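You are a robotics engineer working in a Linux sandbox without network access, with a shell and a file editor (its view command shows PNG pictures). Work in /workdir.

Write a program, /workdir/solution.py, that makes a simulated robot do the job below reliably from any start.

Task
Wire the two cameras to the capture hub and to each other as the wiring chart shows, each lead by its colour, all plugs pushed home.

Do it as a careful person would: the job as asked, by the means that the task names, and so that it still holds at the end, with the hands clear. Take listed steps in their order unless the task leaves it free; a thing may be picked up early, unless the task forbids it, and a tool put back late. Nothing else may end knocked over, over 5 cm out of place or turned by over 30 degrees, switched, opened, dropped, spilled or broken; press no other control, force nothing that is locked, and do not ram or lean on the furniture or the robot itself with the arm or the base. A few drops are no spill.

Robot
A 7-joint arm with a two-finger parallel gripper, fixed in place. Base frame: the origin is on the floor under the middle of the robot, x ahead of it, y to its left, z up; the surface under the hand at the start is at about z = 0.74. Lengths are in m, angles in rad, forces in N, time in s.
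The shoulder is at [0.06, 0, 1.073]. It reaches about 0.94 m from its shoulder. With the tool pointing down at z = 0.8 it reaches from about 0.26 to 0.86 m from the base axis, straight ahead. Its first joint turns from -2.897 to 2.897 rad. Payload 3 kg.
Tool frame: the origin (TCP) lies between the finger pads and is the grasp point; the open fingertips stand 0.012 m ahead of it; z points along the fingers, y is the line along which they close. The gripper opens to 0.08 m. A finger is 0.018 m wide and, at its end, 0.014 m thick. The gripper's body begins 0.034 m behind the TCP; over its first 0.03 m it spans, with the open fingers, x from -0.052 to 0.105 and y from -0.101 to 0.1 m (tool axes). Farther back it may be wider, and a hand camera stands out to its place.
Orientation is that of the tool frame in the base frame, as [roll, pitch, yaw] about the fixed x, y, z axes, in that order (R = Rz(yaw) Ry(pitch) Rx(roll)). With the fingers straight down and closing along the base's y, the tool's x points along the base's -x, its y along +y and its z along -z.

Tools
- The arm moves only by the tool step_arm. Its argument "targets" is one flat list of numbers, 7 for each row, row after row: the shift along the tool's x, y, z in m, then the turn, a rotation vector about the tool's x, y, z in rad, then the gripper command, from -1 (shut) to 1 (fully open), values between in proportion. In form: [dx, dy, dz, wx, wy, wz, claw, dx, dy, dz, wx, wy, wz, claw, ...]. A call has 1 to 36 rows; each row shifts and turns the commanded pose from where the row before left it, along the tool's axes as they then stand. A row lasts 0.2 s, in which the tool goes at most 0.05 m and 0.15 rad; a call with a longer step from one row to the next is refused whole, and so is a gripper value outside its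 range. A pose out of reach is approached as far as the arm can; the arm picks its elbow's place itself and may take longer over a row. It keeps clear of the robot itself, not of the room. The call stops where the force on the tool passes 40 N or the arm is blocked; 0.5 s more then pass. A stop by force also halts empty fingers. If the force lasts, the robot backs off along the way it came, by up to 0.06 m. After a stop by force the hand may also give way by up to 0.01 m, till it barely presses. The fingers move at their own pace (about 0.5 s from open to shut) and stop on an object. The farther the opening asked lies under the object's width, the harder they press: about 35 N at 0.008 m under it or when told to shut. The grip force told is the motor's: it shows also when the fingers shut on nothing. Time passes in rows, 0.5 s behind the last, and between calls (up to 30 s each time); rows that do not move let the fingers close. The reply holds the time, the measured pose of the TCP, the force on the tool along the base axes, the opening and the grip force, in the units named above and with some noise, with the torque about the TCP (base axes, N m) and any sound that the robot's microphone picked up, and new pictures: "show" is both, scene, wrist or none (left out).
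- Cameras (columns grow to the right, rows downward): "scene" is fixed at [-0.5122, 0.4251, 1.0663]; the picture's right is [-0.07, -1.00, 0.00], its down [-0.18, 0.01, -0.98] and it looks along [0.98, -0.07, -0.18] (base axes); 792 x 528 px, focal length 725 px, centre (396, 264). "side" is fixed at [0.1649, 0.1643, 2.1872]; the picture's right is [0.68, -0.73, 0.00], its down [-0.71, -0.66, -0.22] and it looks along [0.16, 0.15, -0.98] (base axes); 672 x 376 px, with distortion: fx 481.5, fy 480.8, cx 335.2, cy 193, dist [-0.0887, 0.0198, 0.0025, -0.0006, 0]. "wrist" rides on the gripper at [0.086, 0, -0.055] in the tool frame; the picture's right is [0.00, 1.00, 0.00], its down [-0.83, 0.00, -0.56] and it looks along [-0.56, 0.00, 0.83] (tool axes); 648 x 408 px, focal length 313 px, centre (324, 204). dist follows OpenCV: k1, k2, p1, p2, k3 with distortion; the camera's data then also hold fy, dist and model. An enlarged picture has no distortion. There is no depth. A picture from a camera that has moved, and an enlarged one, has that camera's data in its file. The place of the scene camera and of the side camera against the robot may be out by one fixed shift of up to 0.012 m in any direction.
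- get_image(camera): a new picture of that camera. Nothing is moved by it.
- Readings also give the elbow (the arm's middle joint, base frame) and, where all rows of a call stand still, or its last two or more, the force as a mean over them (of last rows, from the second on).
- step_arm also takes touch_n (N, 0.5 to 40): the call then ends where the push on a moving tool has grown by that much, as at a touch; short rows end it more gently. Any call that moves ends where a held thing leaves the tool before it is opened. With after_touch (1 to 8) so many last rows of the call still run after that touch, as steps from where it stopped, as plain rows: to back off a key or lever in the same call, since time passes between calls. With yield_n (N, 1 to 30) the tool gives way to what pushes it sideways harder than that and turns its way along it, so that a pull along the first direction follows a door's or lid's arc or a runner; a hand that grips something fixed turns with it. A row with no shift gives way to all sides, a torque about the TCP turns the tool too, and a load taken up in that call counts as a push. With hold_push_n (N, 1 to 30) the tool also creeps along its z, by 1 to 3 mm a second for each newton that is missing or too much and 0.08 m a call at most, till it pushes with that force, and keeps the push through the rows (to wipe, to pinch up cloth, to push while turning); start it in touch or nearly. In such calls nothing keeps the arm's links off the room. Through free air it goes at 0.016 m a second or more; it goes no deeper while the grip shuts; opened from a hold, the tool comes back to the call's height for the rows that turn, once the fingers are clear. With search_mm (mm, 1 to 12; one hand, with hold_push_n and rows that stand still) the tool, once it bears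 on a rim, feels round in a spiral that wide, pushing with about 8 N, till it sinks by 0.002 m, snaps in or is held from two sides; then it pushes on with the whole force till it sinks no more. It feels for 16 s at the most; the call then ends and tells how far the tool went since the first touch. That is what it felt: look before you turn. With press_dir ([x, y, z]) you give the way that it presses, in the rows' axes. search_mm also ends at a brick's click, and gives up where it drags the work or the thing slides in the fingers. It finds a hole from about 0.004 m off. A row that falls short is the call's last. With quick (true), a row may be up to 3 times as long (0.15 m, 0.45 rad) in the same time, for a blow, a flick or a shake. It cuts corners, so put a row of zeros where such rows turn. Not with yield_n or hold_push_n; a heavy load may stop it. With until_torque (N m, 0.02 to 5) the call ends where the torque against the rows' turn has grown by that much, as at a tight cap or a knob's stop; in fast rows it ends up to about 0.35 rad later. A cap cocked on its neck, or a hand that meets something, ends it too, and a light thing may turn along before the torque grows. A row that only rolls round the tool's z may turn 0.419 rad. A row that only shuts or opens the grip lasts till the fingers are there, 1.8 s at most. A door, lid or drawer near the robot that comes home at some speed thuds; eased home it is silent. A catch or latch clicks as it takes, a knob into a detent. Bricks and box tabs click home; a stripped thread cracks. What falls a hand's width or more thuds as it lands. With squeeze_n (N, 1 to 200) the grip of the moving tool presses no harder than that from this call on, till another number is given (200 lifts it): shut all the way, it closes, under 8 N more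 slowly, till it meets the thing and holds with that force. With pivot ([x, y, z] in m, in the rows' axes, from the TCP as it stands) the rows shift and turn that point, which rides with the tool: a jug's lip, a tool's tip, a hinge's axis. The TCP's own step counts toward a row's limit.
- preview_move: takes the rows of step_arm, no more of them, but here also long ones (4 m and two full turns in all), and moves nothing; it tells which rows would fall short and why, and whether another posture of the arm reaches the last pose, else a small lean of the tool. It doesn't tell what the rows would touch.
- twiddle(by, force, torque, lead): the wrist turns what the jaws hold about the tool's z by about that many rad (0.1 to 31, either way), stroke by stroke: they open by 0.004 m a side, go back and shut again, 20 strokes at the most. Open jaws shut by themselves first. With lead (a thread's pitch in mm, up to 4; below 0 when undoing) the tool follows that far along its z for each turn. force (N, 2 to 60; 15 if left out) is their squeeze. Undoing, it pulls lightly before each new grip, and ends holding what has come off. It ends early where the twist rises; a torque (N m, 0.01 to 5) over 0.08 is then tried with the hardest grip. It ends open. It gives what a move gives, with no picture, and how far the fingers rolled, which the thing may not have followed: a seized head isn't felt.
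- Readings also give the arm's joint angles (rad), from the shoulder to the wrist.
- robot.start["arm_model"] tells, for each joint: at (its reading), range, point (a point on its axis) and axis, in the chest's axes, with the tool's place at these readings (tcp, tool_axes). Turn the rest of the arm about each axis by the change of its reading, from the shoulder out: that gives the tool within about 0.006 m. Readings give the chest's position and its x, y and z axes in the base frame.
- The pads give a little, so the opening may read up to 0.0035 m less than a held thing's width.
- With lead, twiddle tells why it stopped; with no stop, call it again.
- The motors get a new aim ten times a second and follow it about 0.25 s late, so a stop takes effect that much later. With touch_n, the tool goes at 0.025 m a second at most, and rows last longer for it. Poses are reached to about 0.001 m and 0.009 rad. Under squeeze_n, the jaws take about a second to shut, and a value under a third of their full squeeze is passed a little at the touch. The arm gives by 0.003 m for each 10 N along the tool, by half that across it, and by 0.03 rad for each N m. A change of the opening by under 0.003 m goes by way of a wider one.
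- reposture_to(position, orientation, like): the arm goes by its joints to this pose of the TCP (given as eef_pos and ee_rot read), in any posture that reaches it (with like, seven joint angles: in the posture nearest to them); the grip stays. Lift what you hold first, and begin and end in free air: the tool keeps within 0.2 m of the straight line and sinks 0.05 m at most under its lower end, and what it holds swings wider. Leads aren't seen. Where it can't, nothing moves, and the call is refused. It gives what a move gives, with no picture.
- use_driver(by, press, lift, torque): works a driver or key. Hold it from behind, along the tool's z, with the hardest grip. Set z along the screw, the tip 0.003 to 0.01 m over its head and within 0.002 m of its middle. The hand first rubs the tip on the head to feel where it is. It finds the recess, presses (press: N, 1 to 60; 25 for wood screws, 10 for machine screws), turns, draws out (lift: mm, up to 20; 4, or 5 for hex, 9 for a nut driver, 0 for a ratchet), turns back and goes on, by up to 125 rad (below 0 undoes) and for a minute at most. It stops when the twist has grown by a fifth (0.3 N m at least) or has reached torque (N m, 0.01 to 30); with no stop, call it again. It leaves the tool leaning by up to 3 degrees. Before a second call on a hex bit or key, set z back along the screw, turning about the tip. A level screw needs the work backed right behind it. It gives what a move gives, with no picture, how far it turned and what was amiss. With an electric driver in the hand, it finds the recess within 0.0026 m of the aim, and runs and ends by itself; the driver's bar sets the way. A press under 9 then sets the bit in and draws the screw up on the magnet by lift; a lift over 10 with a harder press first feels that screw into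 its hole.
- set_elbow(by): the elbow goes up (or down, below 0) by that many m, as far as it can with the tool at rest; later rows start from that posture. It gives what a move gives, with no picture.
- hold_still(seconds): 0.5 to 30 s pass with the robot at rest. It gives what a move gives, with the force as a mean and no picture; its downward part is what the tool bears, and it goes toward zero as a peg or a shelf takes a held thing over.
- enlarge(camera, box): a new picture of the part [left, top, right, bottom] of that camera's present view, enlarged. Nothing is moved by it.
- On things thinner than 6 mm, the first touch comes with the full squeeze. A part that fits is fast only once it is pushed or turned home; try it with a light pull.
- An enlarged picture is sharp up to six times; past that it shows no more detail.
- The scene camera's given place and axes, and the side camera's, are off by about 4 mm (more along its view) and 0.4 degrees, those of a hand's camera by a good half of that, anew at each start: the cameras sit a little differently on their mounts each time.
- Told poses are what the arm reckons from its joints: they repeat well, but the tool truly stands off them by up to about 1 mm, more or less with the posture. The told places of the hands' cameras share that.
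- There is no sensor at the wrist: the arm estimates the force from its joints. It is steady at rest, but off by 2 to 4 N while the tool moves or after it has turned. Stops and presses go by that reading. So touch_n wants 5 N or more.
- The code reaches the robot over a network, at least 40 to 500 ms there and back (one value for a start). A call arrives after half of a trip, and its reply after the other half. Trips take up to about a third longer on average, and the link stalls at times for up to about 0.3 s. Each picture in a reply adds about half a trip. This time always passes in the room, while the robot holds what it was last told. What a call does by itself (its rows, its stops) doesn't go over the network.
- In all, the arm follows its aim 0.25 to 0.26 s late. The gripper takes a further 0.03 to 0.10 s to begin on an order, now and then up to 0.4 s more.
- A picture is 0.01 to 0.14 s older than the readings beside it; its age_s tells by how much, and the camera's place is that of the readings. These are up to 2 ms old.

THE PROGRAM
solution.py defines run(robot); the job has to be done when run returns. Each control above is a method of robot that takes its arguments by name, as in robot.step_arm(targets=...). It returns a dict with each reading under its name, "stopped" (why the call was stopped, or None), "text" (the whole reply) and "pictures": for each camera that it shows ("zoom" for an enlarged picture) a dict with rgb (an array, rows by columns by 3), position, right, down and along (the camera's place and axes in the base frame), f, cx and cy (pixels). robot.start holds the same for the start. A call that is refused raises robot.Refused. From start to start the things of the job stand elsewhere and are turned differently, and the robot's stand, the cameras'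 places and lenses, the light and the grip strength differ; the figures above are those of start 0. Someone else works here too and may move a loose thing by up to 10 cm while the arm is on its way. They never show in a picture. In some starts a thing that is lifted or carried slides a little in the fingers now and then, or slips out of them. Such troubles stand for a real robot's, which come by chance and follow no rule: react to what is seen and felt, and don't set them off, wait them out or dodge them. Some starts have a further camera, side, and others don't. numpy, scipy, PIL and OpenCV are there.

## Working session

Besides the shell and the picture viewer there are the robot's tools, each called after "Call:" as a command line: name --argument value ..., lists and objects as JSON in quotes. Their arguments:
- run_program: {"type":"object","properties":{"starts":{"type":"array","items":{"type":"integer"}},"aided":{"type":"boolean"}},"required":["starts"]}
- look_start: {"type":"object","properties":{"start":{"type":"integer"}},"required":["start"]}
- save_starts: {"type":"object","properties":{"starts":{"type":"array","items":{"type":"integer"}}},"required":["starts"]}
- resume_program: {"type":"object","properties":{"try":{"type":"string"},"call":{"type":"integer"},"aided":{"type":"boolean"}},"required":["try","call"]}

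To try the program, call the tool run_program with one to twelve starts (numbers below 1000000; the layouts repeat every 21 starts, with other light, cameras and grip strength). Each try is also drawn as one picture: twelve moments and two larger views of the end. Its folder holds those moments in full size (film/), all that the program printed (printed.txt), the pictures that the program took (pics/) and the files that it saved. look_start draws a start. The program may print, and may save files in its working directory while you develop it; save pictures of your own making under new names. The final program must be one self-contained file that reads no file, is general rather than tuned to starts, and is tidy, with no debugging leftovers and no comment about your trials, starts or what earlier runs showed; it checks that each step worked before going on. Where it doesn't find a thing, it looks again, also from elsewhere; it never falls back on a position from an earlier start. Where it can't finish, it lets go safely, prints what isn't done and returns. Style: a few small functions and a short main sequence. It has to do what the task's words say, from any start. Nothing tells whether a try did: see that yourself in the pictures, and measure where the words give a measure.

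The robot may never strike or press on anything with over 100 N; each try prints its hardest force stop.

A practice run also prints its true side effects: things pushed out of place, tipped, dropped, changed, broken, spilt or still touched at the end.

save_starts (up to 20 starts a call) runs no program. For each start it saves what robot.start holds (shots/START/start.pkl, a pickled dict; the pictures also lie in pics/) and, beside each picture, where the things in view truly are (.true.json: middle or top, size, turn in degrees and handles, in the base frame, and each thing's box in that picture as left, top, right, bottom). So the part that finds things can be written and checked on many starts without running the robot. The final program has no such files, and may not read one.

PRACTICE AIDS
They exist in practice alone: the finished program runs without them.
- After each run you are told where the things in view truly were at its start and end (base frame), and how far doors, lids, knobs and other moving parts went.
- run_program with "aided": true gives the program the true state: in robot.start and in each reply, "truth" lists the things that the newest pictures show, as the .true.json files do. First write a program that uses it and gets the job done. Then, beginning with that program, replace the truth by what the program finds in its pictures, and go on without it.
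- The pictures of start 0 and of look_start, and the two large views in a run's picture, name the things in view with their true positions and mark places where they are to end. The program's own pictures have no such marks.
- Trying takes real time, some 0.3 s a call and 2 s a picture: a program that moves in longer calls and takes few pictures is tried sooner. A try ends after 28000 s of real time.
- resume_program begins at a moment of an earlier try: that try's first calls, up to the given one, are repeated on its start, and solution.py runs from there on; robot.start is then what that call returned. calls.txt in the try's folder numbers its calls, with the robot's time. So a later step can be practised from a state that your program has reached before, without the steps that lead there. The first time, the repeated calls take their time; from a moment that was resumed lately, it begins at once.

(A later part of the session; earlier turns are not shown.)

```bash
cd /workdir && cat src/a_base.py src/b_view.py src/c_arm.py
```

```text
"""Wires the two cameras and the capture hub as the wiring chart shows.

A pose is [x, y, z, yaw, pitch, roll] in the rig's frame: the origin lies on the bench
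under the middle of the hub's face, x points into the devices, y left, z up.
A plug's own frame sits in the middle of its body, x toward the tip. The hand's own frame
sits at the TCP, x away from the wrist camera, z from the fingertips toward the wrist.
"""
from collections import namedtuple
from dataclasses import dataclass, field
from functools import cached_property
from itertools import combinations, islice, product

import cv2
import numpy as np
from scipy import ndimage
from scipy.spatial.transform import Rotation

MM, DEG = 0.001, np.pi / 180
BENCH_Z = 0.74
COLOURS = ("red", "green", "blue", "yellow", "black")

# The plugs, the devices (boxes from their low to their high corner) and the sockets from left to right.
Kind = namedtuple("Kind", "name width tip hole cable")
POWER = Kind("power", 13 * MM, 9 * MM, (3.5 * MM, 3.5 * MM), 0.29)
DATA = Kind("data", 18 * MM, 9 * MM, (6.8 * MM, 3.0 * MM), 0.29)
SYNC = Kind("sync", 13 * MM, 14 * MM, (2.4 * MM, 2.4 * MM), 0.5)
BODY_LENGTH, BODY_HEIGHT, RELIEF_LENGTH = 30 * MM, 12 * MM, 10 * MM
TO_TAIL = BODY_LENGTH / 2 + RELIEF_LENGTH
DEVICES = np.array([[[0, 130, 36], [120, 230, 74]], [[0, -94, 0], [107, 94, 74]],
                    [[0, -230, 36], [120, -130, 74]]]) * MM
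CHART_ZONE = np.array([[[85 + 0.4 * z, -310, z], [400, 310, z + 50]] for z in range(0, 300, 50)]) * MM
Socket = namedtuple("Socket", "device kind y")
SOCKETS = [Socket(device, kind, y * MM) for device, kind, y in (
    ("camera A", POWER, 213), ("camera A", DATA, 180), ("camera A", SYNC, 147),
    ("the hub", POWER, 66), ("the hub", DATA, 22), ("the hub", DATA, -22), ("the hub", POWER, -66),
    ("camera B", POWER, -147), ("camera B", DATA, -180), ("camera B", SYNC, -213))]
SOCKET_Z = 50 * MM

# The robot.
SHOULDER = np.array([0.06, 0, 1.073])
TOOL_AXES = np.diag([-1.0, 1.0, -1.0])
WIDE_OPEN, FINGER_WIDTH, FINGER_THICKNESS, FINGERTIP = 80 * MM, 18 * MM, 14 * MM, 12 * MM
PAD_GIVE, TRAVEL_Z, CARRY_Z = 0.8 * MM, 112 * MM, 70 * MM


class Trouble(Exception):
    """A step did not work out."""


@dataclass(eq=False)
class Lead:
    """A lead, its sockets from left to right, and how the work on it has gone."""
    colour: str
    sockets: list
    kind: Kind
    turns: int = 0  # jobs in all
    shifts: int = 0  # since a plug last went in
    setbacks: int = 0  # in a row
    cleared: list = field(default_factory=list)  # the sockets whose plugs were taken out of its way


# ---------------------------------------------------------------- geometry

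def pose(x=0.0, y=0.0, z=0.0, yaw=0.0, pitch=0.0, roll=0.0):
    return np.array([x, y, z, yaw, pitch, roll], float)


def axes(p):
    (cy, cp, cr), (sy, sp, sr) = np.cos(p[3:]), np.sin(p[3:])
    return np.array([[cy * cp, cy * sp * sr - sy * cr, cy * sp * cr + sy * sr],
                     [sy * cp, sy * sp * sr + cy * cr, sy * sp * cr - cy * sr],
                     [-sp, cp * sr, cp * cr]])


def as_pose(position, R):
    return pose(*position, np.arctan2(R[1, 0], R[0, 0]), -np.arcsin(np.clip(R[2, 0], -1, 1)),
                np.arctan2(R[2, 1], R[2, 2]))


def place(p, points):
    """Points given in the frame p, in the frame that p is given in."""
    return np.asarray(points) @ axes(p).T + p[:3]


def local(p, points):
    return (np.asarray(points) - p[:3]) @ axes(p)


def compose(a, b):
    return as_pose(place(a, b[:3]), axes(a) @ axes(b))


def invert(p):
    return as_pose(local(p, np.zeros(3)), axes(p).T)


def level(p, z=0.0):
    return pose(p[0], p[1], z, p[3])


def raised(p, z):
    return pose(p[0], p[1], z, *p[3:])


def distance(a, b):
    return np.linalg.norm(np.subtract(a[:2], b[:2]))


def wrap(angle, period=2 * np.pi):
    return (angle + period / 2) % period - period / 2


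def lattice(*lines):
    return np.stack(np.meshgrid(*lines, indexing="ij"), -1)


def block(low, high, step=np.inf):
    """Points filling a box at most step apart; its corners alone without a step."""
    counts = np.maximum(np.ceil(np.abs(np.subtract(high, low)) / step), np.not_equal(low, high)).astype(int) + 1
    return lattice(*map(np.linspace, low, high, counts)).reshape(-1, 3)


def ring(x, radius):
    angles = np.linspace(0, 2 * np.pi, 20, endpoint=False)
    return np.stack([np.full(20, x), radius * np.cos(angles), radius * np.sin(angles)], 1)


def both_sides(points, opening):
    return [(points + [0, opening / 2, 0]) * [1, side, 1] for side in (1, -1)]


def plug_shape(kind, roll=0.0):
    """The convex parts of a plug: its rounded body and its strain relief."""
    radius = 1.8 * MM
    half = np.array([BODY_LENGTH, kind.width, BODY_HEIGHT]) / 2
    ball = block([-1] * 3, [1] * 3, 0.5)
    ball = ball[np.abs(ball).max(1) == 1]
    ball *= radius / np.linalg.norm(ball, axis=1, keepdims=True)
    body = np.vstack([c + ball[(ball * c >= 0).all(1)] for c in block(radius - half, half - radius)])
    return [place(pose(roll=roll), body), np.vstack([ring(-half[0], 4 * MM), ring(-TO_TAIL, 2.7 * MM)])]


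def tail(plug):
    return compose(plug, pose(-TO_TAIL))


def hole_shape(socket):
    w, h = socket.kind.hole
    return (block([0, -w, -h], [0, w, h]) if socket.kind is DATA else ring(0, w)) + [0, socket.y, SOCKET_Z]


def home(socket):
    """The pose of a plug that is pushed home."""
    return pose(-BODY_LENGTH / 2, socket.y, SOCKET_Z)


def pad_shape(opening):
    back, top = block([-8.75, -0.2, -8.6], [-8.75, 9.4, 6]), block([-8.75, 0.3, 6], [8.75, 7.9, 6.3])
    return both_sides(back * MM, opening) + both_sides(top * MM, opening)


def finger_shape(opening, step=np.inf):
    tip = block([-9, 0, -12], [9, 14, 7], step / MM)
    root = block([-10, 8, 7], [10, 15, 35], step / MM)
    root[:, 1] += np.minimum(root[:, 2] - 7, 18) * np.where(root[:, 1] > 11, 0.7, 0.25)
    return both_sides(tip * MM, opening) + both_sides(root * MM, opening)


HAND_UNDERSIDE = MM * np.vstack([block([-22, -101, 35], [22, 101, 35], 9), block([-30, -35, 35], [30, 35, 35], 15),
                                 block([30, -14, 47], [54, 14, 47], 12), block([-98, -13, 53], [-30, 13, 53], 13),
                                 block([-114, -13, 75], [-114, 13, 75])])
FINGER = np.vstack(finger_shape(0, 8 * MM))


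# ---------------------------------------------------------------- pictures

class View:
    """A picture of the wrist camera, placed in the rig's frame."""

    def __init__(self, picture, arm):
        self.rgb = picture["rgb"].astype(np.float32) / np.float32(arm.white)
        self.grey = self.rgb.mean(2)
        self.hand, self.opening, self.obstacles = arm.hand, arm.opening, arm.obstacles()
        self.eye = local(arm.frame, picture["position"]) + axes(self.hand) @ arm.mount_error
        self.axes = axes(arm.frame).T @ np.array([picture[k] for k in ("right", "down", "along")]).T
        self.f, self.centre = picture["f"], np.array([picture["cx"], picture["cy"]]) - 0.5

    def project(self, points):
        """Pixels and depths of points."""
        p = (np.asarray(points) - self.eye) @ self.axes
        depth = np.maximum(p[..., 2], 1e-3)
        return self.centre + self.f * p[..., :2] / depth[..., None], depth

    def sample(self, image, pixels):
        """The image's values at these pixels; NaN outside of it."""
        return ndimage.map_coordinates(image, np.moveaxis(pixels[..., ::-1], -1, 0), order=1, cval=np.nan)

    def at(self, image, points):
        return self.sample(image, self.project(points)[0])

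    def covered_by(self, parts, margin):
        mask = np.zeros(self.grey.shape, np.uint8)
        for part in parts:
            pixels, depth = self.project(part)
            if depth.min() > 5 * MM:
                cv2.fillConvexPoly(mask, cv2.convexHull(np.round(pixels).astype(np.int32)), 1)
        return cv2.dilate(mask, np.ones((2 * margin + 1,) * 2, np.uint8)) > 0

    def closed(self, image, size):
        """The image with its dips filled that are narrower than size on the bench."""
        return cv2.morphologyEx(image, cv2.MORPH_CLOSE, np.ones((int(size * self.f / self.eye[2]) | 1,) * 2, np.uint8))

    def contrast(self, colour):
        """An image that is high on things of this colour and drops at their edges."""
        r, g, b = np.moveaxis(self.rgb, 2, 0)
        if colour == "black":
            return -0.6 * self.rgb.max(2)
        return {"red": r - np.maximum(g, b), "green": g - np.maximum(r, b),
                "blue": b - np.maximum(r, g), "yellow": np.minimum(r, g) - b}[colour]

    @cached_property
    def tints(self):
        """Per pixel and colour, from 0 to 1, how surely that colour shows; NaN where a lead would be hidden."""
        value = self.rgb.max(2)
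        shares = np.dstack([self.contrast(c) / (value + 12) for c in COLOURS[:-1]])
        strongest = shares.max(2, keepdims=True)
        ground = self.closed(cv2.blur(self.rgb.min(2), (3, 3)), 34 * MM)
        darkness = value / (ground + 1)
        # A black plug's top may gleam, but its rim stays dark.
        black = ramp(darkness, 0.64, 0.46) * ramp(strongest[..., 0], 0.2, 0.1)
        black = np.maximum(black, self.closed(black, 14 * MM) * ramp(darkness, 0.85, 0.75) * (strongest[..., 0] < 0.1))
        whole_rig = block(DEVICES.min((0, 1)), DEVICES.max((0, 1)))
        black[(ground < 0.45 * np.percentile(value, 80)) | self.covered_by([whole_rig], 2)] = np.nan
        tints = np.dstack([ramp(shares, 0.13, 0.33) * (shares == strongest), black])
        tints[self.covered_by([place(self.hand, p) for p in finger_shape(self.opening)], 4)] = np.nan
        tints[self.covered_by([block(*box) for box in self.obstacles], 2)] = np.nan
        tints[[0, -1]] = tints[:, [0, -1]] = np.nan
        return tints

    def tints_at(self, points):
        pixels = np.clip(self.project(points)[0] + 0.5, 0, np.subtract(self.grey.shape[::-1], 1)).astype(int)
        return self.tints[pixels[..., 1], pixels[..., 0]]


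def ramp(values, zero_at, one_at):
    return np.clip((values - zero_at) / (one_at - zero_at), 0, 1)


def by_colour(stack):
    return dict(zip(COLOURS, np.moveaxis(stack, -1, 0)))


def shows(views, points):
    """For each colour, from 0 to 1, how surely a lead is at these points: two views see it, none sees bare bench."""
    seen = np.array([view.tints_at(points) for view in views])
    not_bare = np.fmin.reduce(np.maximum(seen, np.fmax.reduce(seen, -1, keepdims=True)))
    return by_colour(np.fmin(np.sort(np.nan_to_num(seen), 0)[-2], not_bare))


def silhouette(view, parts, at):
    """Points on the outline of convex parts as the view sees them, and the outline's normals."""
    hulls = []
    for part in parts:
        pixels = view.project(place(at, part))[0]
        order = cv2.convexHull(pixels.astype(np.float32), returnPoints=False)[:, 0]
        sides = np.roll(pixels[order], -1, 0) - pixels[order]
        lengths = np.linalg.norm(sides, axis=1) + 1e-9
        hulls.append((part[order], pixels[order], sides[:, ::-1] * [1, -1] / lengths[:, None], lengths))
    found = []
    for corners, _, normals, lengths in hulls:
        ends = np.cumsum(lengths)
        along = (np.arange(60) + 0.5) / 60 * ends[-1]
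        k = np.searchsorted(ends, along)
        share = ((ends[k] - along) / lengths[k])[:, None]
        points = share * corners[k] + (1 - share) * np.roll(corners, -1, 0)[k]
        pixels = view.project(place(at, points))[0]
        keep = ~np.any([(((pixels[:, None] - c) * n).sum(2) < -0.3).all(1) for _, c, n, _ in hulls], 0)
        found.append((points[keep], normals[k][keep]))
    return [np.vstack(column) for column in zip(*found)]


def find_edges(view, image, points, normals, reach):
    """For each point, the pixel within reach along its normal where the image drops most, and by how much."""
    pixels, depth = view.project(points)
    scale = view.f / np.median(depth)
    span = max(reach * scale, 2.0)
    steps = np.arange(-span - 1, span + 1.01, 0.5)
    profile = view.sample(image, pixels[:, None] + steps[:, None] * normals[:, None])
    drop = np.nan_to_num(profile[:, :-4] - profile[:, 4:])
    best = np.argmax(drop * (1 - 0.5 * (steps[2:-2] / span) ** 2), 1)
    weights = np.maximum(drop, 1e-6) ** 2 * (np.abs(np.arange(drop.shape[1]) - best[:, None]) <= 2)
    offset = (weights * steps[2:-2]).sum(1) / weights.sum(1)
    shown = np.isfinite(profile[:, len(steps) // 2])
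    return pixels + offset[:, None] * normals, np.where(shown, drop[np.arange(len(best)), best], np.nan), scale


def fit(parts, views, colour, guess, slack, reach, start=pose()):
    """Fits the outline of convex parts to edges in the views.

    slack tells how far the pose is expected to lie from guess, in guess's own axes; the search
    begins start away from it. Returns the pose and the share of the outline that lies on an edge.
    """
    images = [cv2.GaussianBlur(v.contrast(colour) / (np.median(v.grey[::4, ::4]) + 20), (0, 0), 1.0) for v in views]

    def misses(change):
        at = compose(guess, change)
        return np.concatenate([((v.project(place(at, p))[0] - e) * n).sum(1) / s for v, p, n, e, _, s in matches])

    change = start
    for span in np.geomspace(reach, 0.6 * MM, 6):
        matches, at = [], compose(guess, change)
        for view, image in zip(views, images):
            points, normals = silhouette(view, parts, at)
            matches.append((view, points, normals, *find_edges(view, image, place(at, points), normals, span)))
        strength = np.concatenate([m[4] for m in matches])
        weight = np.clip(np.nan_to_num(strength) / 0.04, 0, 1)
        for _ in range(2):
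            error = misses(change)
            slope = np.stack([(misses(change + 1e-5 * e) - error) / 1e-5 for e in np.eye(6)], 1)
            trust = weight / (1 + (3 * error / span) ** 2) / (1.2 * MM) ** 2
            change = change - np.linalg.solve(slope.T * trust @ slope + np.diag(slack ** -2.0),
                                              slope.T * trust @ error + change / slack ** 2)
    on_edge = (weight > 0.5) & (np.abs(misses(change)) < 0.4 * MM)
    return compose(guess, change), on_edge.sum() / max(np.isfinite(strength).sum(), 50)


def best_fit(parts, views, colour, guess, slack, reach, starts, enough):
    """The best of fits begun at several starts; the first that is good enough ends the search."""
    fits = []
    for start in starts:
        fits.append(fit(parts, views, colour, guess, slack, reach, start))
        if fits[-1][1] > enough:
            break
    return max(fits, key=lambda found: found[1])


# ---------------------------------------------------------------- the arm

class Arm:
    """Moves the hand and takes pictures, all in the rig's frame."""

    def __init__(self, robot):
        self.robot, self.reply, self.claw = robot, robot.start, 1.0
        self.frame, self.mount_error, self.white = pose(z=BENCH_Z), np.zeros(3), np.ones(3)
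        self.seated, self.heard = {}, ""

    @property
    def hand(self):
        tool = Rotation.from_euler("xyz", self.reply["ee_rot"]).as_matrix()
        return compose(invert(self.frame), as_pose(self.reply["eef_pos"], tool @ TOOL_AXES))

    @property
    def opening(self):
        return self.reply["width"]

    def empty(self, sockets):
        return [socket for socket in sockets if socket not in self.seated]

    def obstacles(self):
        """The boxes round the devices and the seated plugs."""
        plugs = [[[-BODY_LENGTH - RELIEF_LENGTH, s.y - s.kind.width / 2, SOCKET_Z - BODY_HEIGHT / 2],
                  [0, s.y + s.kind.width / 2, SOCKET_Z + BODY_HEIGHT / 2]] for s in self.seated]
        return np.array([*DEVICES, *plugs])

    def stretch(self, hand):
        """How far the arm has to stretch for this pose: under 0 with ease, over 1 not at all."""
        up = axes(hand)[:, 2]
        wrist = hand[:3] + 0.207 * up - local(self.frame, SHOULDER)
        bearing = np.arctan2(wrist[1], wrist[0])
        if not -112 * DEG < hand[3] - bearing < 190 * DEG or abs(hand[3]) > 155 * DEG:
            return np.inf
        outward = wrist - up * (wrist @ up)
        return (np.linalg.norm(wrist - 0.088 * outward / np.linalg.norm(outward)) - 0.67) / 0.033

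    def fits(self, hand, opening, margin=4 * MM):
        """Whether the hand can come down to this pose without touching the rig or the chart."""
        if self.stretch(hand) > 1:
            return False
        points = place(hand, np.vstack([HAND_UNDERSIDE, FINGER + np.sign(FINGER + 1e-9) * [0, opening / 2, 0]]))
        boxes = np.vstack([self.obstacles(), CHART_ZONE])[:, :, None]
        inside = (points[:, :2] > boxes[:, 0, :, :2] - margin).all(2) & (points < boxes[:, 1] + margin).all(2)
        return not inside.any()

    def within_reach(self, hand):
        """The pose, drawn toward the shoulder till the open hand can go there."""
        inward = pose(*local(self.frame, SHOULDER)[:2] - hand[:2])
        nearer = (hand + share * inward for share in np.arange(0, 0.5, 0.01))
        return next((p for p in nearer if self.fits(p, WIDE_OPEN)), hand)

    def step(self, rows, **options):
        """Runs rows of shifts and turns along the hand's own axes; tells why they were stopped, if so."""
        targets = [float(v) for row in rows for v in (*TOOL_AXES @ row[:3], *TOOL_AXES @ row[3:], self.claw)]
        self.reply = self.robot.step_arm(targets=targets, **options)
        self.heard += "".join(line for line in self.reply["text"].splitlines() if line.startswith("heard"))
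        return self.reply["stopped"]

    def rows(self, goals, pace):
        path = [self.hand]
        for goal in goals:
            change = goal - path[-1]
            count = int(max(np.linalg.norm(change[:3]) / 0.045, np.abs(change[3:]).sum() / 0.14) / pace) + 1
            path += [*np.linspace(path[-1], goal, count + 1)[1:], goal]
        return [np.r_[local(a, b[:3]), Rotation.from_matrix(axes(a).T @ axes(b)).as_rotvec()]
                for a, b in zip(path, path[1:])]

    def move(self, *goals, pace=1.0):
        rows = self.rows(goals, pace)
        for first in range(0, len(rows), 36):
            if self.step(rows[first:first + 36]):
                raise Trouble(f"the hand was stopped ({self.reply['stopped']})")

    def feel(self, goal):
        """Moves slowly to goal or to a touch on the way; tells how far from goal it ended."""
        self.step(self.rows([goal], 0.07)[:36], touch_n=12)
        return np.linalg.norm(goal[:3] - self.hand[:3])

    def travel(self, goal, *further):
        """Goes to goal above everything on the bench, and on from there."""
        over = [raised(p, TRAVEL_Z) for p in (self.hand, goal) if p[2] < TRAVEL_Z - 3 * MM]
        self.move(*over, goal, *further)

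    def aim_jaws(self, opening):
        """Sets the opening that the jaws take on during the next move."""
        self.claw = float(np.clip(2 * opening / WIDE_OPEN - 1, -1, 1))

    def jaws(self, opening):
        self.aim_jaws(opening)
        self.step(np.zeros((4, 6)))

    def look(self, box=None):
        reply = self.robot.enlarge(camera="wrist", box=box) if box else self.robot.get_image(camera="wrist")
        return View(reply["pictures"]["zoom" if box else "wrist"], self)

    def look_from(self, hand, box=None):
        self.travel(hand)
        return self.look(box)
```

```bash
cd /workdir && cat src/d_rig.py src/e_leads.py
```

```text
# ---------------------------------------------------------------- the rig and its chart

BETWEEN_FINGERS, MIDDLE_OF_PICTURE = [216, 262, 432, 398], [162, 102, 486, 306]


def rig_template(step):
    """The brightness of the devices' tops, and where it counts."""
    x, y = np.moveaxis(np.abs(lattice(np.arange(0, 0.12, step), np.arange(-0.23, 0.23, step)) + step / 2), 2, 0)
    camera, hub = y > 0.13, (y < 0.093) & (x < 0.106)
    letters = (np.abs(y - 0.18) < 0.014) & (np.abs(x - 0.05) < 0.03)
    name = (y < 0.063) & (np.abs(x - 0.035) < 0.007)
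    return np.select([letters, camera, name], [0.3, 1.0, 0.7], 0.2).astype(np.float32), np.float32(camera | hub)


def match_rig(view, guess):
    """The pose near guess where the view looks most like the three devices, and the likeness."""
    image = np.log(view.grey + 10)
    for step, span, turns in ((4 * MM, 0.28, np.arange(-30, 31, 3)), (2 * MM, 0.02, np.arange(-3, 3.1, 0.5))):
        template, mask = rig_template(step)
        xs, ys = np.arange(-span, 0.12 + span, step), np.arange(-0.23 - span, 0.23 + span, step)
        grid = lattice(xs + step / 2, ys + step / 2, [DEVICES[0, 1, 2]])[:, :, 0]
        matches = []
        for turned in (guess + pose(yaw=turn * DEG) for turn in turns):
            top = np.nan_to_num(view.at(image, place(turned, grid)), nan=np.median(image))
            scores = cv2.matchTemplate(top, template, cv2.TM_CCOEFF_NORMED, mask=mask)
            scores = np.where(scores <= 1, scores, 0)
            shift = np.array(np.unravel_index(scores.argmax(), scores.shape)) * step - span
            matches.append((compose(turned, pose(*shift)), scores.max()))
        guess, likeness = max(matches, key=lambda match: match[1])
    return guess, likeness


def find_rig(arm):
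    """Looks over the bench till the devices show; sets the arm's frame on them and the camera's white."""
    for bearing in np.array([45, 20, 70, 95, 45, -5, -30]) * DEG:
        view = arm.look_from(compose(pose(yaw=bearing), pose(0.58, 0, 0.41)))
        rig, likeness = match_rig(view, compose(pose(yaw=bearing), pose(0.7)))
        if likeness > 0.75:
            bench = place(rig, block([-0.15, -0.25, 0], [-0.04, 0.25, 0], 0.01))
            white = np.array([np.nanmedian(view.at(view.rgb[..., k], bench)) for k in range(3)])
            arm.frame, arm.white = compose(arm.frame, rig), white / white.mean()
            return
    raise Trouble("the devices are not to be seen")


def calibrate_camera(arm):
    """Finds how the wrist camera sits on its mount, from where it sees the finger pads."""
    arm.aim_jaws(30 * MM)
    starts = [pose(0, y * MM, z * MM) for y, z in product((0, -4, 4), (0, -3, 3, -6, 6))]
    for y in (0.0, 0.08, -0.08, 0.16):
        view = arm.look_from(pose(-0.2, y, TRAVEL_Z, 0, 14 * DEG), BETWEEN_FINGERS)
        pads, quality = best_fit(pad_shape(view.opening), [view], "black", view.hand,
                                 pose(*[5 * MM] * 3, *[1e-4] * 3), 4 * MM, starts, 0.9)
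        if quality > 0.55:
            arm.mount_error = -local(view.hand, pads[:3])
            return
    raise Trouble("the finger pads are not to be made out")


def socket_views(arm, back):
    arm.aim_jaws(WIDE_OPEN)
    return [arm.look_from(pose(-back, device[:, 1].mean(), TRAVEL_Z), MIDDLE_OF_PICTURE) for device in DEVICES]


def locate_sockets(arm):
    """Sets the arm's frame and the camera's height exactly, by the holes of all the sockets."""
    starts = [pose(x * MM, y * MM) for x, y in product((0, -5, 5), repeat=2)]
    for back in (45 * MM, 60 * MM, 30 * MM):
        rig, quality = best_fit([hole_shape(s) for s in SOCKETS], socket_views(arm, back), "black", pose(),
                                pose(8 * MM, 8 * MM, 3 * MM, 2 * DEG, 1e-4, 1e-4), 5 * MM, starts, 0.6)
        if quality > 0.4:
            arm.frame = compose(arm.frame, level(rig))
            arm.mount_error[2] -= rig[2]
            return
    raise Trouble("the sockets are not to be made out")


def chart_marks(view):
    """The colours of the chart's row of plug marks from left to right, if the whole row shows."""
    marks = []
    for colour, tint in by_colour(view.tints).items():
        solid = cv2.morphologyEx(np.uint8(tint > 0.5), cv2.MORPH_OPEN, np.ones((8, 5), np.uint8))
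        _, _, sizes, centres = cv2.connectedComponentsWithStats(solid)
        marks += [(centre, colour) for centre, size in zip(centres, sizes) if size[2] < 20 and 9 < size[3] < 36]
    centres = np.array([centre for centre, _ in marks]).reshape(-1, 2)
    for a, b in combinations(centres, 2):
        along = (b - a) / np.linalg.norm(b - a)
        row = [mark for mark in marks if abs((mark[0] - a) @ [-along[1], along[0]]) < 4]
        colours = [colour for _, colour in sorted(row, key=lambda mark: -mark[0][0])]
        if sorted(colours) == sorted(2 * COLOURS):
            return colours
    return []


def read_chart(arm):
    """The leads that the chart asks for."""
    for x, y in ((-0.06, 0), (-0.06, 0.07), (-0.06, -0.07), (-0.11, 0), (-0.02, 0)):
        marks = chart_marks(arm.look_from(pose(x, y, 0.3, 0, -22 * DEG)))
        wiring = {colour: [s for s, mark in zip(SOCKETS, marks) if mark == colour] for colour in marks}
        if wiring and all(left.kind is right.kind for left, right in wiring.values()):
            return [Lead(colour, sockets, sockets[0].kind) for colour, sockets in wiring.items()]
    raise Trouble("the chart is not to be read")


# ---------------------------------------------------------------- finding the leads

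CELL = 2 * MM
BENCH_GRID = lattice(np.arange(-0.25, 0.1, CELL), np.arange(-0.53, 0.53, CELL), [BODY_HEIGHT / 2])[:, :, 0]
SURVEY_STATIONS = [pose(-0.235, 0.29, 0.27, 0, 3 * DEG), pose(-0.085, 0.16, 0.24, 0, 22 * DEG),
                   pose(-0.235, -0.02, 0.27, 0, 3 * DEG), pose(-0.085, -0.2, 0.24, 0, 22 * DEG),
                   pose(-0.235, -0.33, 0.27, 0, 3 * DEG)]
CABLE_STEP = 5 * MM
# For each colour, maps over BENCH_GRID: where the lead lies, and how high it reaches.
Bench = namedtuple("Bench", "flat height")


def survey(arm, aside=0.0):
    """Looks over the bench from several sides and maps the leads."""
    arm.aim_jaws(WIDE_OPEN)
    stations = SURVEY_STATIONS[::1 if arm.hand[1] > 0 else -1]
    views = [arm.look_from(arm.within_reach(station + pose(y=aside))) for station in stations]
    seen = np.array([view.tints_at(BENCH_GRID) for view in views])
    weights = np.array([np.linalg.norm(BENCH_GRID - v.eye, axis=2, keepdims=True) ** -8 for v in views]) * (seen >= 0)
    flat = by_colour(np.float32((np.nan_to_num(seen) * weights).sum(0) / (weights.sum(0) + 1e-9)))
    height = {colour: np.zeros(BENCH_GRID.shape[:2]) for colour in COLOURS}
    for z in np.arange(3, 44, 4) * MM:
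        for colour, there in shows(views, BENCH_GRID * [1, 1, 0] + [0, 0, z]).items():
            height[colour][there > 0.4] = z + 2 * MM
    return Bench(flat, height)


def look_up(image, points):
    """The values of a map over BENCH_GRID under these points."""
    cells = (np.asarray(points)[..., :2] - BENCH_GRID[0, 0, :2]) / CELL
    return ndimage.map_coordinates(image, np.moveaxis(cells, -1, 0), order=0)


def plug_kernel(kind, yaw):
    """Weights that favour a plug's body with a cable behind it and nothing of its colour beside it."""
    line = np.arange(-21, 22) * CELL
    x, y, _ = np.moveaxis(local(pose(yaw=yaw), lattice(line, line, [0])[:, :, 0]), 2, 0)
    aside = np.abs(y) - kind.width / 2
    body = (np.abs(x) < 14 * MM) & (aside < -1 * MM)
    cable = (x < -15 * MM) & (x > -38 * MM) & (np.abs(y) < 2 * MM)
    flanks = (np.abs(x) < 20 * MM) & (aside > 3 * MM) & (aside < 7 * MM)
    shoulders = (np.abs(np.abs(x) - 26 * MM) < 5 * MM) & (np.abs(np.abs(y) - 8 * MM) < 2.5 * MM)
    parts = (0.8, body), (0.2, cable), (-0.3, flanks), (-0.4, shoulders)
    return np.float32(sum(weight * part / part.sum() for weight, part in parts))


def find_plugs(bench, lead, count):
    """The rough poses of up to count loose plugs of the lead, from left to right."""
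    yaws = np.arange(-180, 180, 12) * DEG
    scores = np.array([cv2.filter2D(bench.flat[lead.colour], -1, plug_kernel(lead.kind, yaw)) for yaw in yaws])
    plugs = []
    while len(plugs) < count and scores.max() > 0.71:
        turn, row, column = np.unravel_index(scores.argmax(), scores.shape)
        plugs.append(pose(*BENCH_GRID[row, column], yaws[turn]))
        scores[:, (np.abs(local(plugs[-1], BENCH_GRID)[..., :2]) < [34 * MM, 12 * MM]).all(2)] = 0
    return sorted(plugs, key=lambda plug: -plug[1])


def far_end(bench, lead):
    """Stands in for a plug that does not show: a pose whose tail is the farthest visible part of the cable."""
    there = bench.flat[lead.colour] > 0.5
    pieces = ndimage.label(ndimage.maximum_filter(there, 7))[0] * there
    if there.sum() < 40:
        raise Trouble(f"the {lead.colour} lead is not to be seen")
    cable = BENCH_GRID[pieces == np.bincount(pieces[there]).argmax()]
    end = cable[np.linalg.norm(cable - [0, np.mean([s.y for s in lead.sockets]), 0], axis=1).argmax()]
    last = cable[np.linalg.norm(cable - end, axis=1) < 20 * MM].mean(0)
    return compose(pose(*last[:2], 3 * MM, np.arctan2(*(end - last)[1::-1])), pose(TO_TAIL))


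def close_views(arm, spot):
    """Three views of a spot on the bench, from different sides."""
    over = pose(max(spot[0], -0.22), spot[1], TRAVEL_Z)
    return [arm.look_from(arm.within_reach(over + pose(x * MM, y * MM))) for x, y in ((-45, 62), (-45, -62), (25, 0))]


def measure_plug(views, lead, rough):
    """The exact pose of the plug that lies near rough, or None."""
    starts = [pose(), pose(yaw=np.pi), pose(roll=0.7), pose(roll=-0.7), pose(z=6 * MM), pose(yaw=0.3), pose(yaw=-0.3),
              pose(z=3 * MM, roll=np.pi / 2)]
    slack = pose(10 * MM, 10 * MM, 6 * MM, 3.0, 0.3, 0.8)
    plug, quality = best_fit(plug_shape(lead.kind), views, lead.colour, rough, slack, 5 * MM, starts, 0.8)
    plug[5] = wrap(plug[5], np.pi if lead.kind is DATA else np.pi / 2)
    return plug if quality > 0.4 else None


def trace_cable(views, lead, plug):
    """Poses along the cable behind a plug, CABLE_STEP apart, each facing the plug."""
    choices = lattice(np.linspace(-0.3, 0.3, 7), np.linspace(-0.25, 0.25, 9), np.linspace(-0.4, 0.4, 5)).reshape(-1, 3)
    kink, bend, slope = choices.T[:, :, None]
    path = [level(tail(plug), tail(plug)[2])]
    while len(path) < 40:
        yaws = path[-1][3] + kink + bend * (np.arange(5) + 0.5)
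        ahead = path[-1][:3] + CABLE_STEP * np.stack([-np.cos(yaws), -np.sin(yaws), slope + 0 * yaws], 2).cumsum(1)
        ahead[..., 2] = np.maximum(ahead[..., 2], 2 * MM)
        scores = shows(views, ahead)[lead.colour].mean(1) - np.abs(choices) @ [0.2, 0.2, 0] - 0.1 * choices[:, 2]
        best = scores.argmax()
        if scores[best] < 0.25:
            break
        path.append(pose(*ahead[best, 0], wrap(yaws[best, 0] + bend[best, 0] / 2)))
    return path


def lying_on(views, lead, line):
    """The colours of the other leads that lie across a line of points 1 mm apart, or hang over it."""
    seen = np.array([view.tints_at(line) for view in views])
    hidden = by_colour(((seen > 0.7).sum(1) > 1).sum(0))
    return [colour for colour in COLOURS if colour != lead.colour and hidden[colour] > 1]


def is_covered(views, lead, plug):
    spine = block([-TO_TAIL - 10 * MM, 0, 2 * MM], [BODY_LENGTH / 2 - 2 * MM, 0, 2 * MM], 1 * MM)
    return bool(lying_on(views, lead, place(plug, spine)))


def crowding(views, lead, grasp):
    """How much of the leads is in the way of fingers that come down to grasp; 1 for a cable under both tips."""
    half = grasp.opening / 2 + FINGER_THICKNESS + 1 * MM
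    zone = lattice(np.arange(-11, 12, 2) * MM, np.arange(-half, half, 2 * MM), np.array([0.5, 10, 16, 22, 28]) * MM)
    under_tips = np.abs(zone[..., 1]) > grasp.opening / 2
    there = shows(views, place(level(grasp.hand, grasp.hand[2] - FINGERTIP), zone))
    taken = np.any([(there[c] > 0.6) & (under_tips | (c != lead.colour)) for c in COLOURS], 0)
    return (taken * np.where(under_tips, 1, 4) * [1, 4, 4, 2, 2]).sum() / 50
```

```bash
cd /workdir && cat src/f_plan.py
```

```text
# ---------------------------------------------------------------- choosing what to do

# plug is None where it does not show; mate_y is the y of the lead's other plug. A plug that
# is only to be shifted has clear_of: the sockets whose loop it is to leave.
Job = namedtuple("Job", "lead plug socket mate_y clear_of", defaults=[()])
# spot is the held part of the lead, a length behind the plug's middle.
Grasp = namedtuple("Grasp", "cost hand opening spot behind")


def under_loop(sockets, spot, margin):
    """Whether a spot lies within margin of where a lead will hang between these sockets."""
    return bool(sockets) and spot[0] > -0.13 - margin and sockets[1].y - margin < spot[1] < sockets[0].y + margin


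def jobs_for(arm, bench, lead):
    """The lead's loose plugs, each with its socket; the one that pulls the cable straightest goes first."""
    empty = arm.empty(lead.sockets)
    plugs = find_plugs(bench, lead, len(empty)) if lead.setbacks % 6 < 4 else []
    left, right = lead.sockets
    if len(plugs) == 2:
        jobs = [Job(lead, plugs[0], left, plugs[1][1]), Job(lead, plugs[1], right, plugs[0][1])]
        return jobs[::-1] if distance(home(right), plugs[0]) > distance(home(left), plugs[1]) else jobs
    socket = min(empty, key=lambda s: sum(distance(home(s), plug) for plug in plugs))
    return [Job(lead, plugs[0] if plugs else None, socket, left.y + right.y - socket.y)]


def next_job(arm, leads, bench):
    """Goes on with a lead that is begun, else with the widest; a lead that holds up the work waits for the others.

    First the plugs of other leads are shifted from under its loop, each of them once.
    """
    unwired = [lead for lead in leads if arm.empty(lead.sockets)]
    lead = min(unwired, key=lambda c: (c.turns // 14, len(arm.empty(c.sockets)), c.sockets[1].y - c.sockets[0].y))
    for job in (job for other in unwired if other is not lead for job in jobs_for(arm, bench, other)):
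        if job.plug is not None and under_loop(lead.sockets, job.plug, 25 * MM) and job.socket not in lead.cleared:
            lead.cleared.append(job.socket)
            return job._replace(clear_of=lead.sockets)
    return jobs_for(arm, bench, lead)[0]


def tilted_over(spot, tilt, tip_z):
    """The hand, tilted forward, with the middle of its fingertips over spot and their lowest edge at tip_z."""
    return compose(pose(spot[0], spot[1], tip_z + FINGER_WIDTH / 2 * np.sin(tilt), spot[3], -tilt), pose(z=FINGERTIP))


def body_grasps(arm, plug, socket):
    """The ways to take a plug by its body that also serve to push it into the socket."""
    opening, unrolled = socket.kind.width + 10 * MM, pose(*plug[:5])
    for tilt, back, depth in product(np.arange(0, 25, 6) * DEG, (3 * MM, 7 * MM), (3.5 * MM, 1 * MM)):
        spot = compose(unrolled, pose(3 * MM * np.sin(tilt) - back))
        hand = tilted_over(spot, tilt, max(spot[2], BODY_HEIGHT / 2) - depth)
        pushing = compose(home(socket), compose(invert(unrolled), hand))
        stretch = max(arm.stretch(hand), arm.stretch(pushing), 0)
        if stretch < 1 and -30 * DEG < pushing[4] < 12 * DEG and arm.fits(hand, opening):
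            yield Grasp(tilt / (12 * DEG) + 2 * stretch + back / (8 * MM) - depth / (3 * MM), hand, opening, spot, back)


def cable_grasps(arm, spot, behind):
    """The ways to pinch a cable at spot: best on the bench, near its plug and square to it."""
    tip_z = max(spot[2] - 7 * MM, 1.5 * MM)
    for yaw in np.arange(-120, 121, 15) * DEG:
        twist = abs(wrap(yaw - spot[3], np.pi))
        opening = 15 * MM + 22 * MM * np.tan(twist)
        hands = (tilted_over(pose(*spot[:3], yaw), tilt * DEG, tip_z) for tilt in (0, 12, 24) if twist < 58 * DEG)
        for hand in islice((hand for hand in hands if arm.fits(hand, opening)), 1):
            cost = behind / (40 * MM) + (twist / (35 * DEG)) ** 2 - hand[4] / (24 * DEG) + tip_z / (10 * MM)
            yield Grasp(cost + abs(yaw) / np.pi, hand, opening, spot, behind)


def freest(grasps, views, lead, limit):
    """The best of the grasps that are crowded less than limit, with its crowding added to its cost; or None."""
    rated = [(grasp, crowding(views, lead, grasp)) for grasp in grasps]
    free = [grasp._replace(cost=grasp.cost + 2 * crowded) for grasp, crowded in rated if crowded < limit]
    return min(free, key=lambda grasp: grasp.cost, default=None)


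def resting_places(bench, barriers, job, plug):
    """Poses where a plug could be laid, each with a cost: best near by, in the open, and on its own side."""
    side = np.sign(2 * job.socket.y - sum(socket.y for socket in job.lead.sockets))
    clutter = (barriers > 0) + sum(image * (0.4 if c == job.lead.colour else 1) for c, image in bench.flat.items())
    room = block([-36 * MM, -28 * MM, 0], [28 * MM, 28 * MM, 0], CELL)
    for x, y, yaw in product(np.arange(-0.2, -0.05, 0.02), np.arange(-0.42, 0.37, 0.02), np.arange(-80, 81, 20) * DEG):
        target = pose(x, y, BODY_HEIGHT / 2, yaw)
        if 30 * MM < distance(target, plug) < 0.22 and not under_loop(job.clear_of, target, 45 * MM):
            effort = distance(target, plug) / 0.06 + (abs(yaw - plug[3]) + abs(yaw) / 2) / (90 * DEG)
            awkward = 2 * (side * (y - job.mate_y) < 30 * MM) + max(x + 0.1, 0) / 0.02
            yield effort + awkward + look_up(clutter, place(target, room)).sum() / 25, target


def cable_needed(a, b):
    """About how much cable it takes to join two poses that face away from it."""
    chord = b[:3] - a[:3]
    bends = np.abs(wrap(np.array([a[3] + np.pi, b[3]]) - np.arctan2(chord[1], chord[0])))
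    return np.linalg.norm(chord) + 25 * MM * (bends - np.sin(bends)).sum()


def laying_pose(arm, lead, plug, grasp, target):
    """The hand's pose that lays the plug at target, or None if the cable does not allow it.

    Held near the plug, the cable carries it along stiffly; held farther off, it can only tow it.
    """
    towed, (ahead, aside, _) = grasp.behind > 90 * MM, local(target, plug[:3])
    if towed and abs(aside) > ahead / 2:
        return None
    spot = compose(target, pose(-grasp.behind) if towed else compose(invert(level(plug)), level(grasp.spot)))
    anchors = [tail(home(socket)) for socket in lead.sockets if socket in arm.seated]
    if spot[0] < -0.27 or any(cable_needed(anchor, spot) + grasp.behind > lead.kind.cable for anchor in anchors):
        return None
    flip = np.pi * round((grasp.hand[3] - grasp.spot[3]) / np.pi)
    spot[3] = grasp.hand[3] + wrap(spot[3] + flip - grasp.hand[3])
    return tilted_over(spot, -grasp.hand[4], 3 * MM)


def waypoints(route, step):
    return [hand for a, b in zip(route, route[1:]) for hand in np.linspace(a, b, int(distance(a, b) / step) + 2)[1:]]


def snags(barriers, route):
    """Whether shut fingers would catch in a barrier on this way, or wind their cable round one by crossing it."""
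    footprint = block([-10 * MM, -17 * MM, -FINGERTIP], [10 * MM, 17 * MM, -FINGERTIP], 3 * MM)
    tips = np.array([place(hand, footprint) for hand in waypoints(route, 8 * MM)])
    clear_below = tips[..., 2] * (np.abs(footprint[:, :2]).max(1) > 5 * MM)
    return (look_up(barriers, tips) > clear_below).sum() > 3


def shift_route(arm, barriers, grasp, goal, high):
    """A way from a pinch to goal, or None; it draws the plug out from under what covers it first, if it can."""
    lifted = grasp.hand + pose(z=6 * MM)
    drawn = lifted + pose(*axes(grasp.spot) @ [-50 * MM, 0, 0])
    z = 85 * MM if high else max(lifted[2] + 10 * MM, 30 * MM)
    for start in ([lifted, drawn], [lifted]):
        route = [*start, raised(start[-1], z), raised(goal, z), raised(goal, 30 * MM)]
        if (start[-1][0] > min(lifted[0] - 1 * MM, -0.24) and not snags(barriers, route[:len(start) + 2 - high])
                and all(arm.fits(hand, 4 * MM) for hand in waypoints(route, 20 * MM))):
            return route
    return None


def plan_shift(arm, bench, views, job, plug):
    """A pinch of the cable, a way, and the pose that lays the plug down again where it is easy to take.

    The way crosses neither a seated lead nor one that lies on this one, unless the job cannot do without.
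    """
    lead, path = job.lead, trace_cable(views, job.lead, plug)
    fixed = [*arm.seated.values(), *lying_on(views, lead, [p[:3] for p in waypoints([plug, *path], 1 * MM)])]
    barriers = np.max([bench.height[c] * (c in fixed and c != lead.colour) for c in COLOURS], 0)
    grasps = [freest(cable_grasps(arm, path[k], TO_TAIL + k * CABLE_STEP), views, lead, 3 + 3 * lead.setbacks)
              for k in range(3, len(path), 2)]
    pairs = product(filter(None, grasps), resting_places(bench, barriers, job, plug))
    options = sorted(((grasp.cost + cost, grasp, target) for grasp, (cost, target) in pairs), key=lambda o: o[0])
    for high in (False,) if job.clear_of else (False, True):
        for _, grasp, target in options[:8000]:
            goal = laying_pose(arm, lead, plug, grasp, target)
            route = goal is not None and shift_route(arm, barriers, grasp, goal, high)
            if route and arm.fits(goal, 30 * MM) and any(body_grasps(arm, target, job.socket)):
                return grasp, route, goal
    raise Trouble(f"there is no way to shift the {lead.colour} plug")
```

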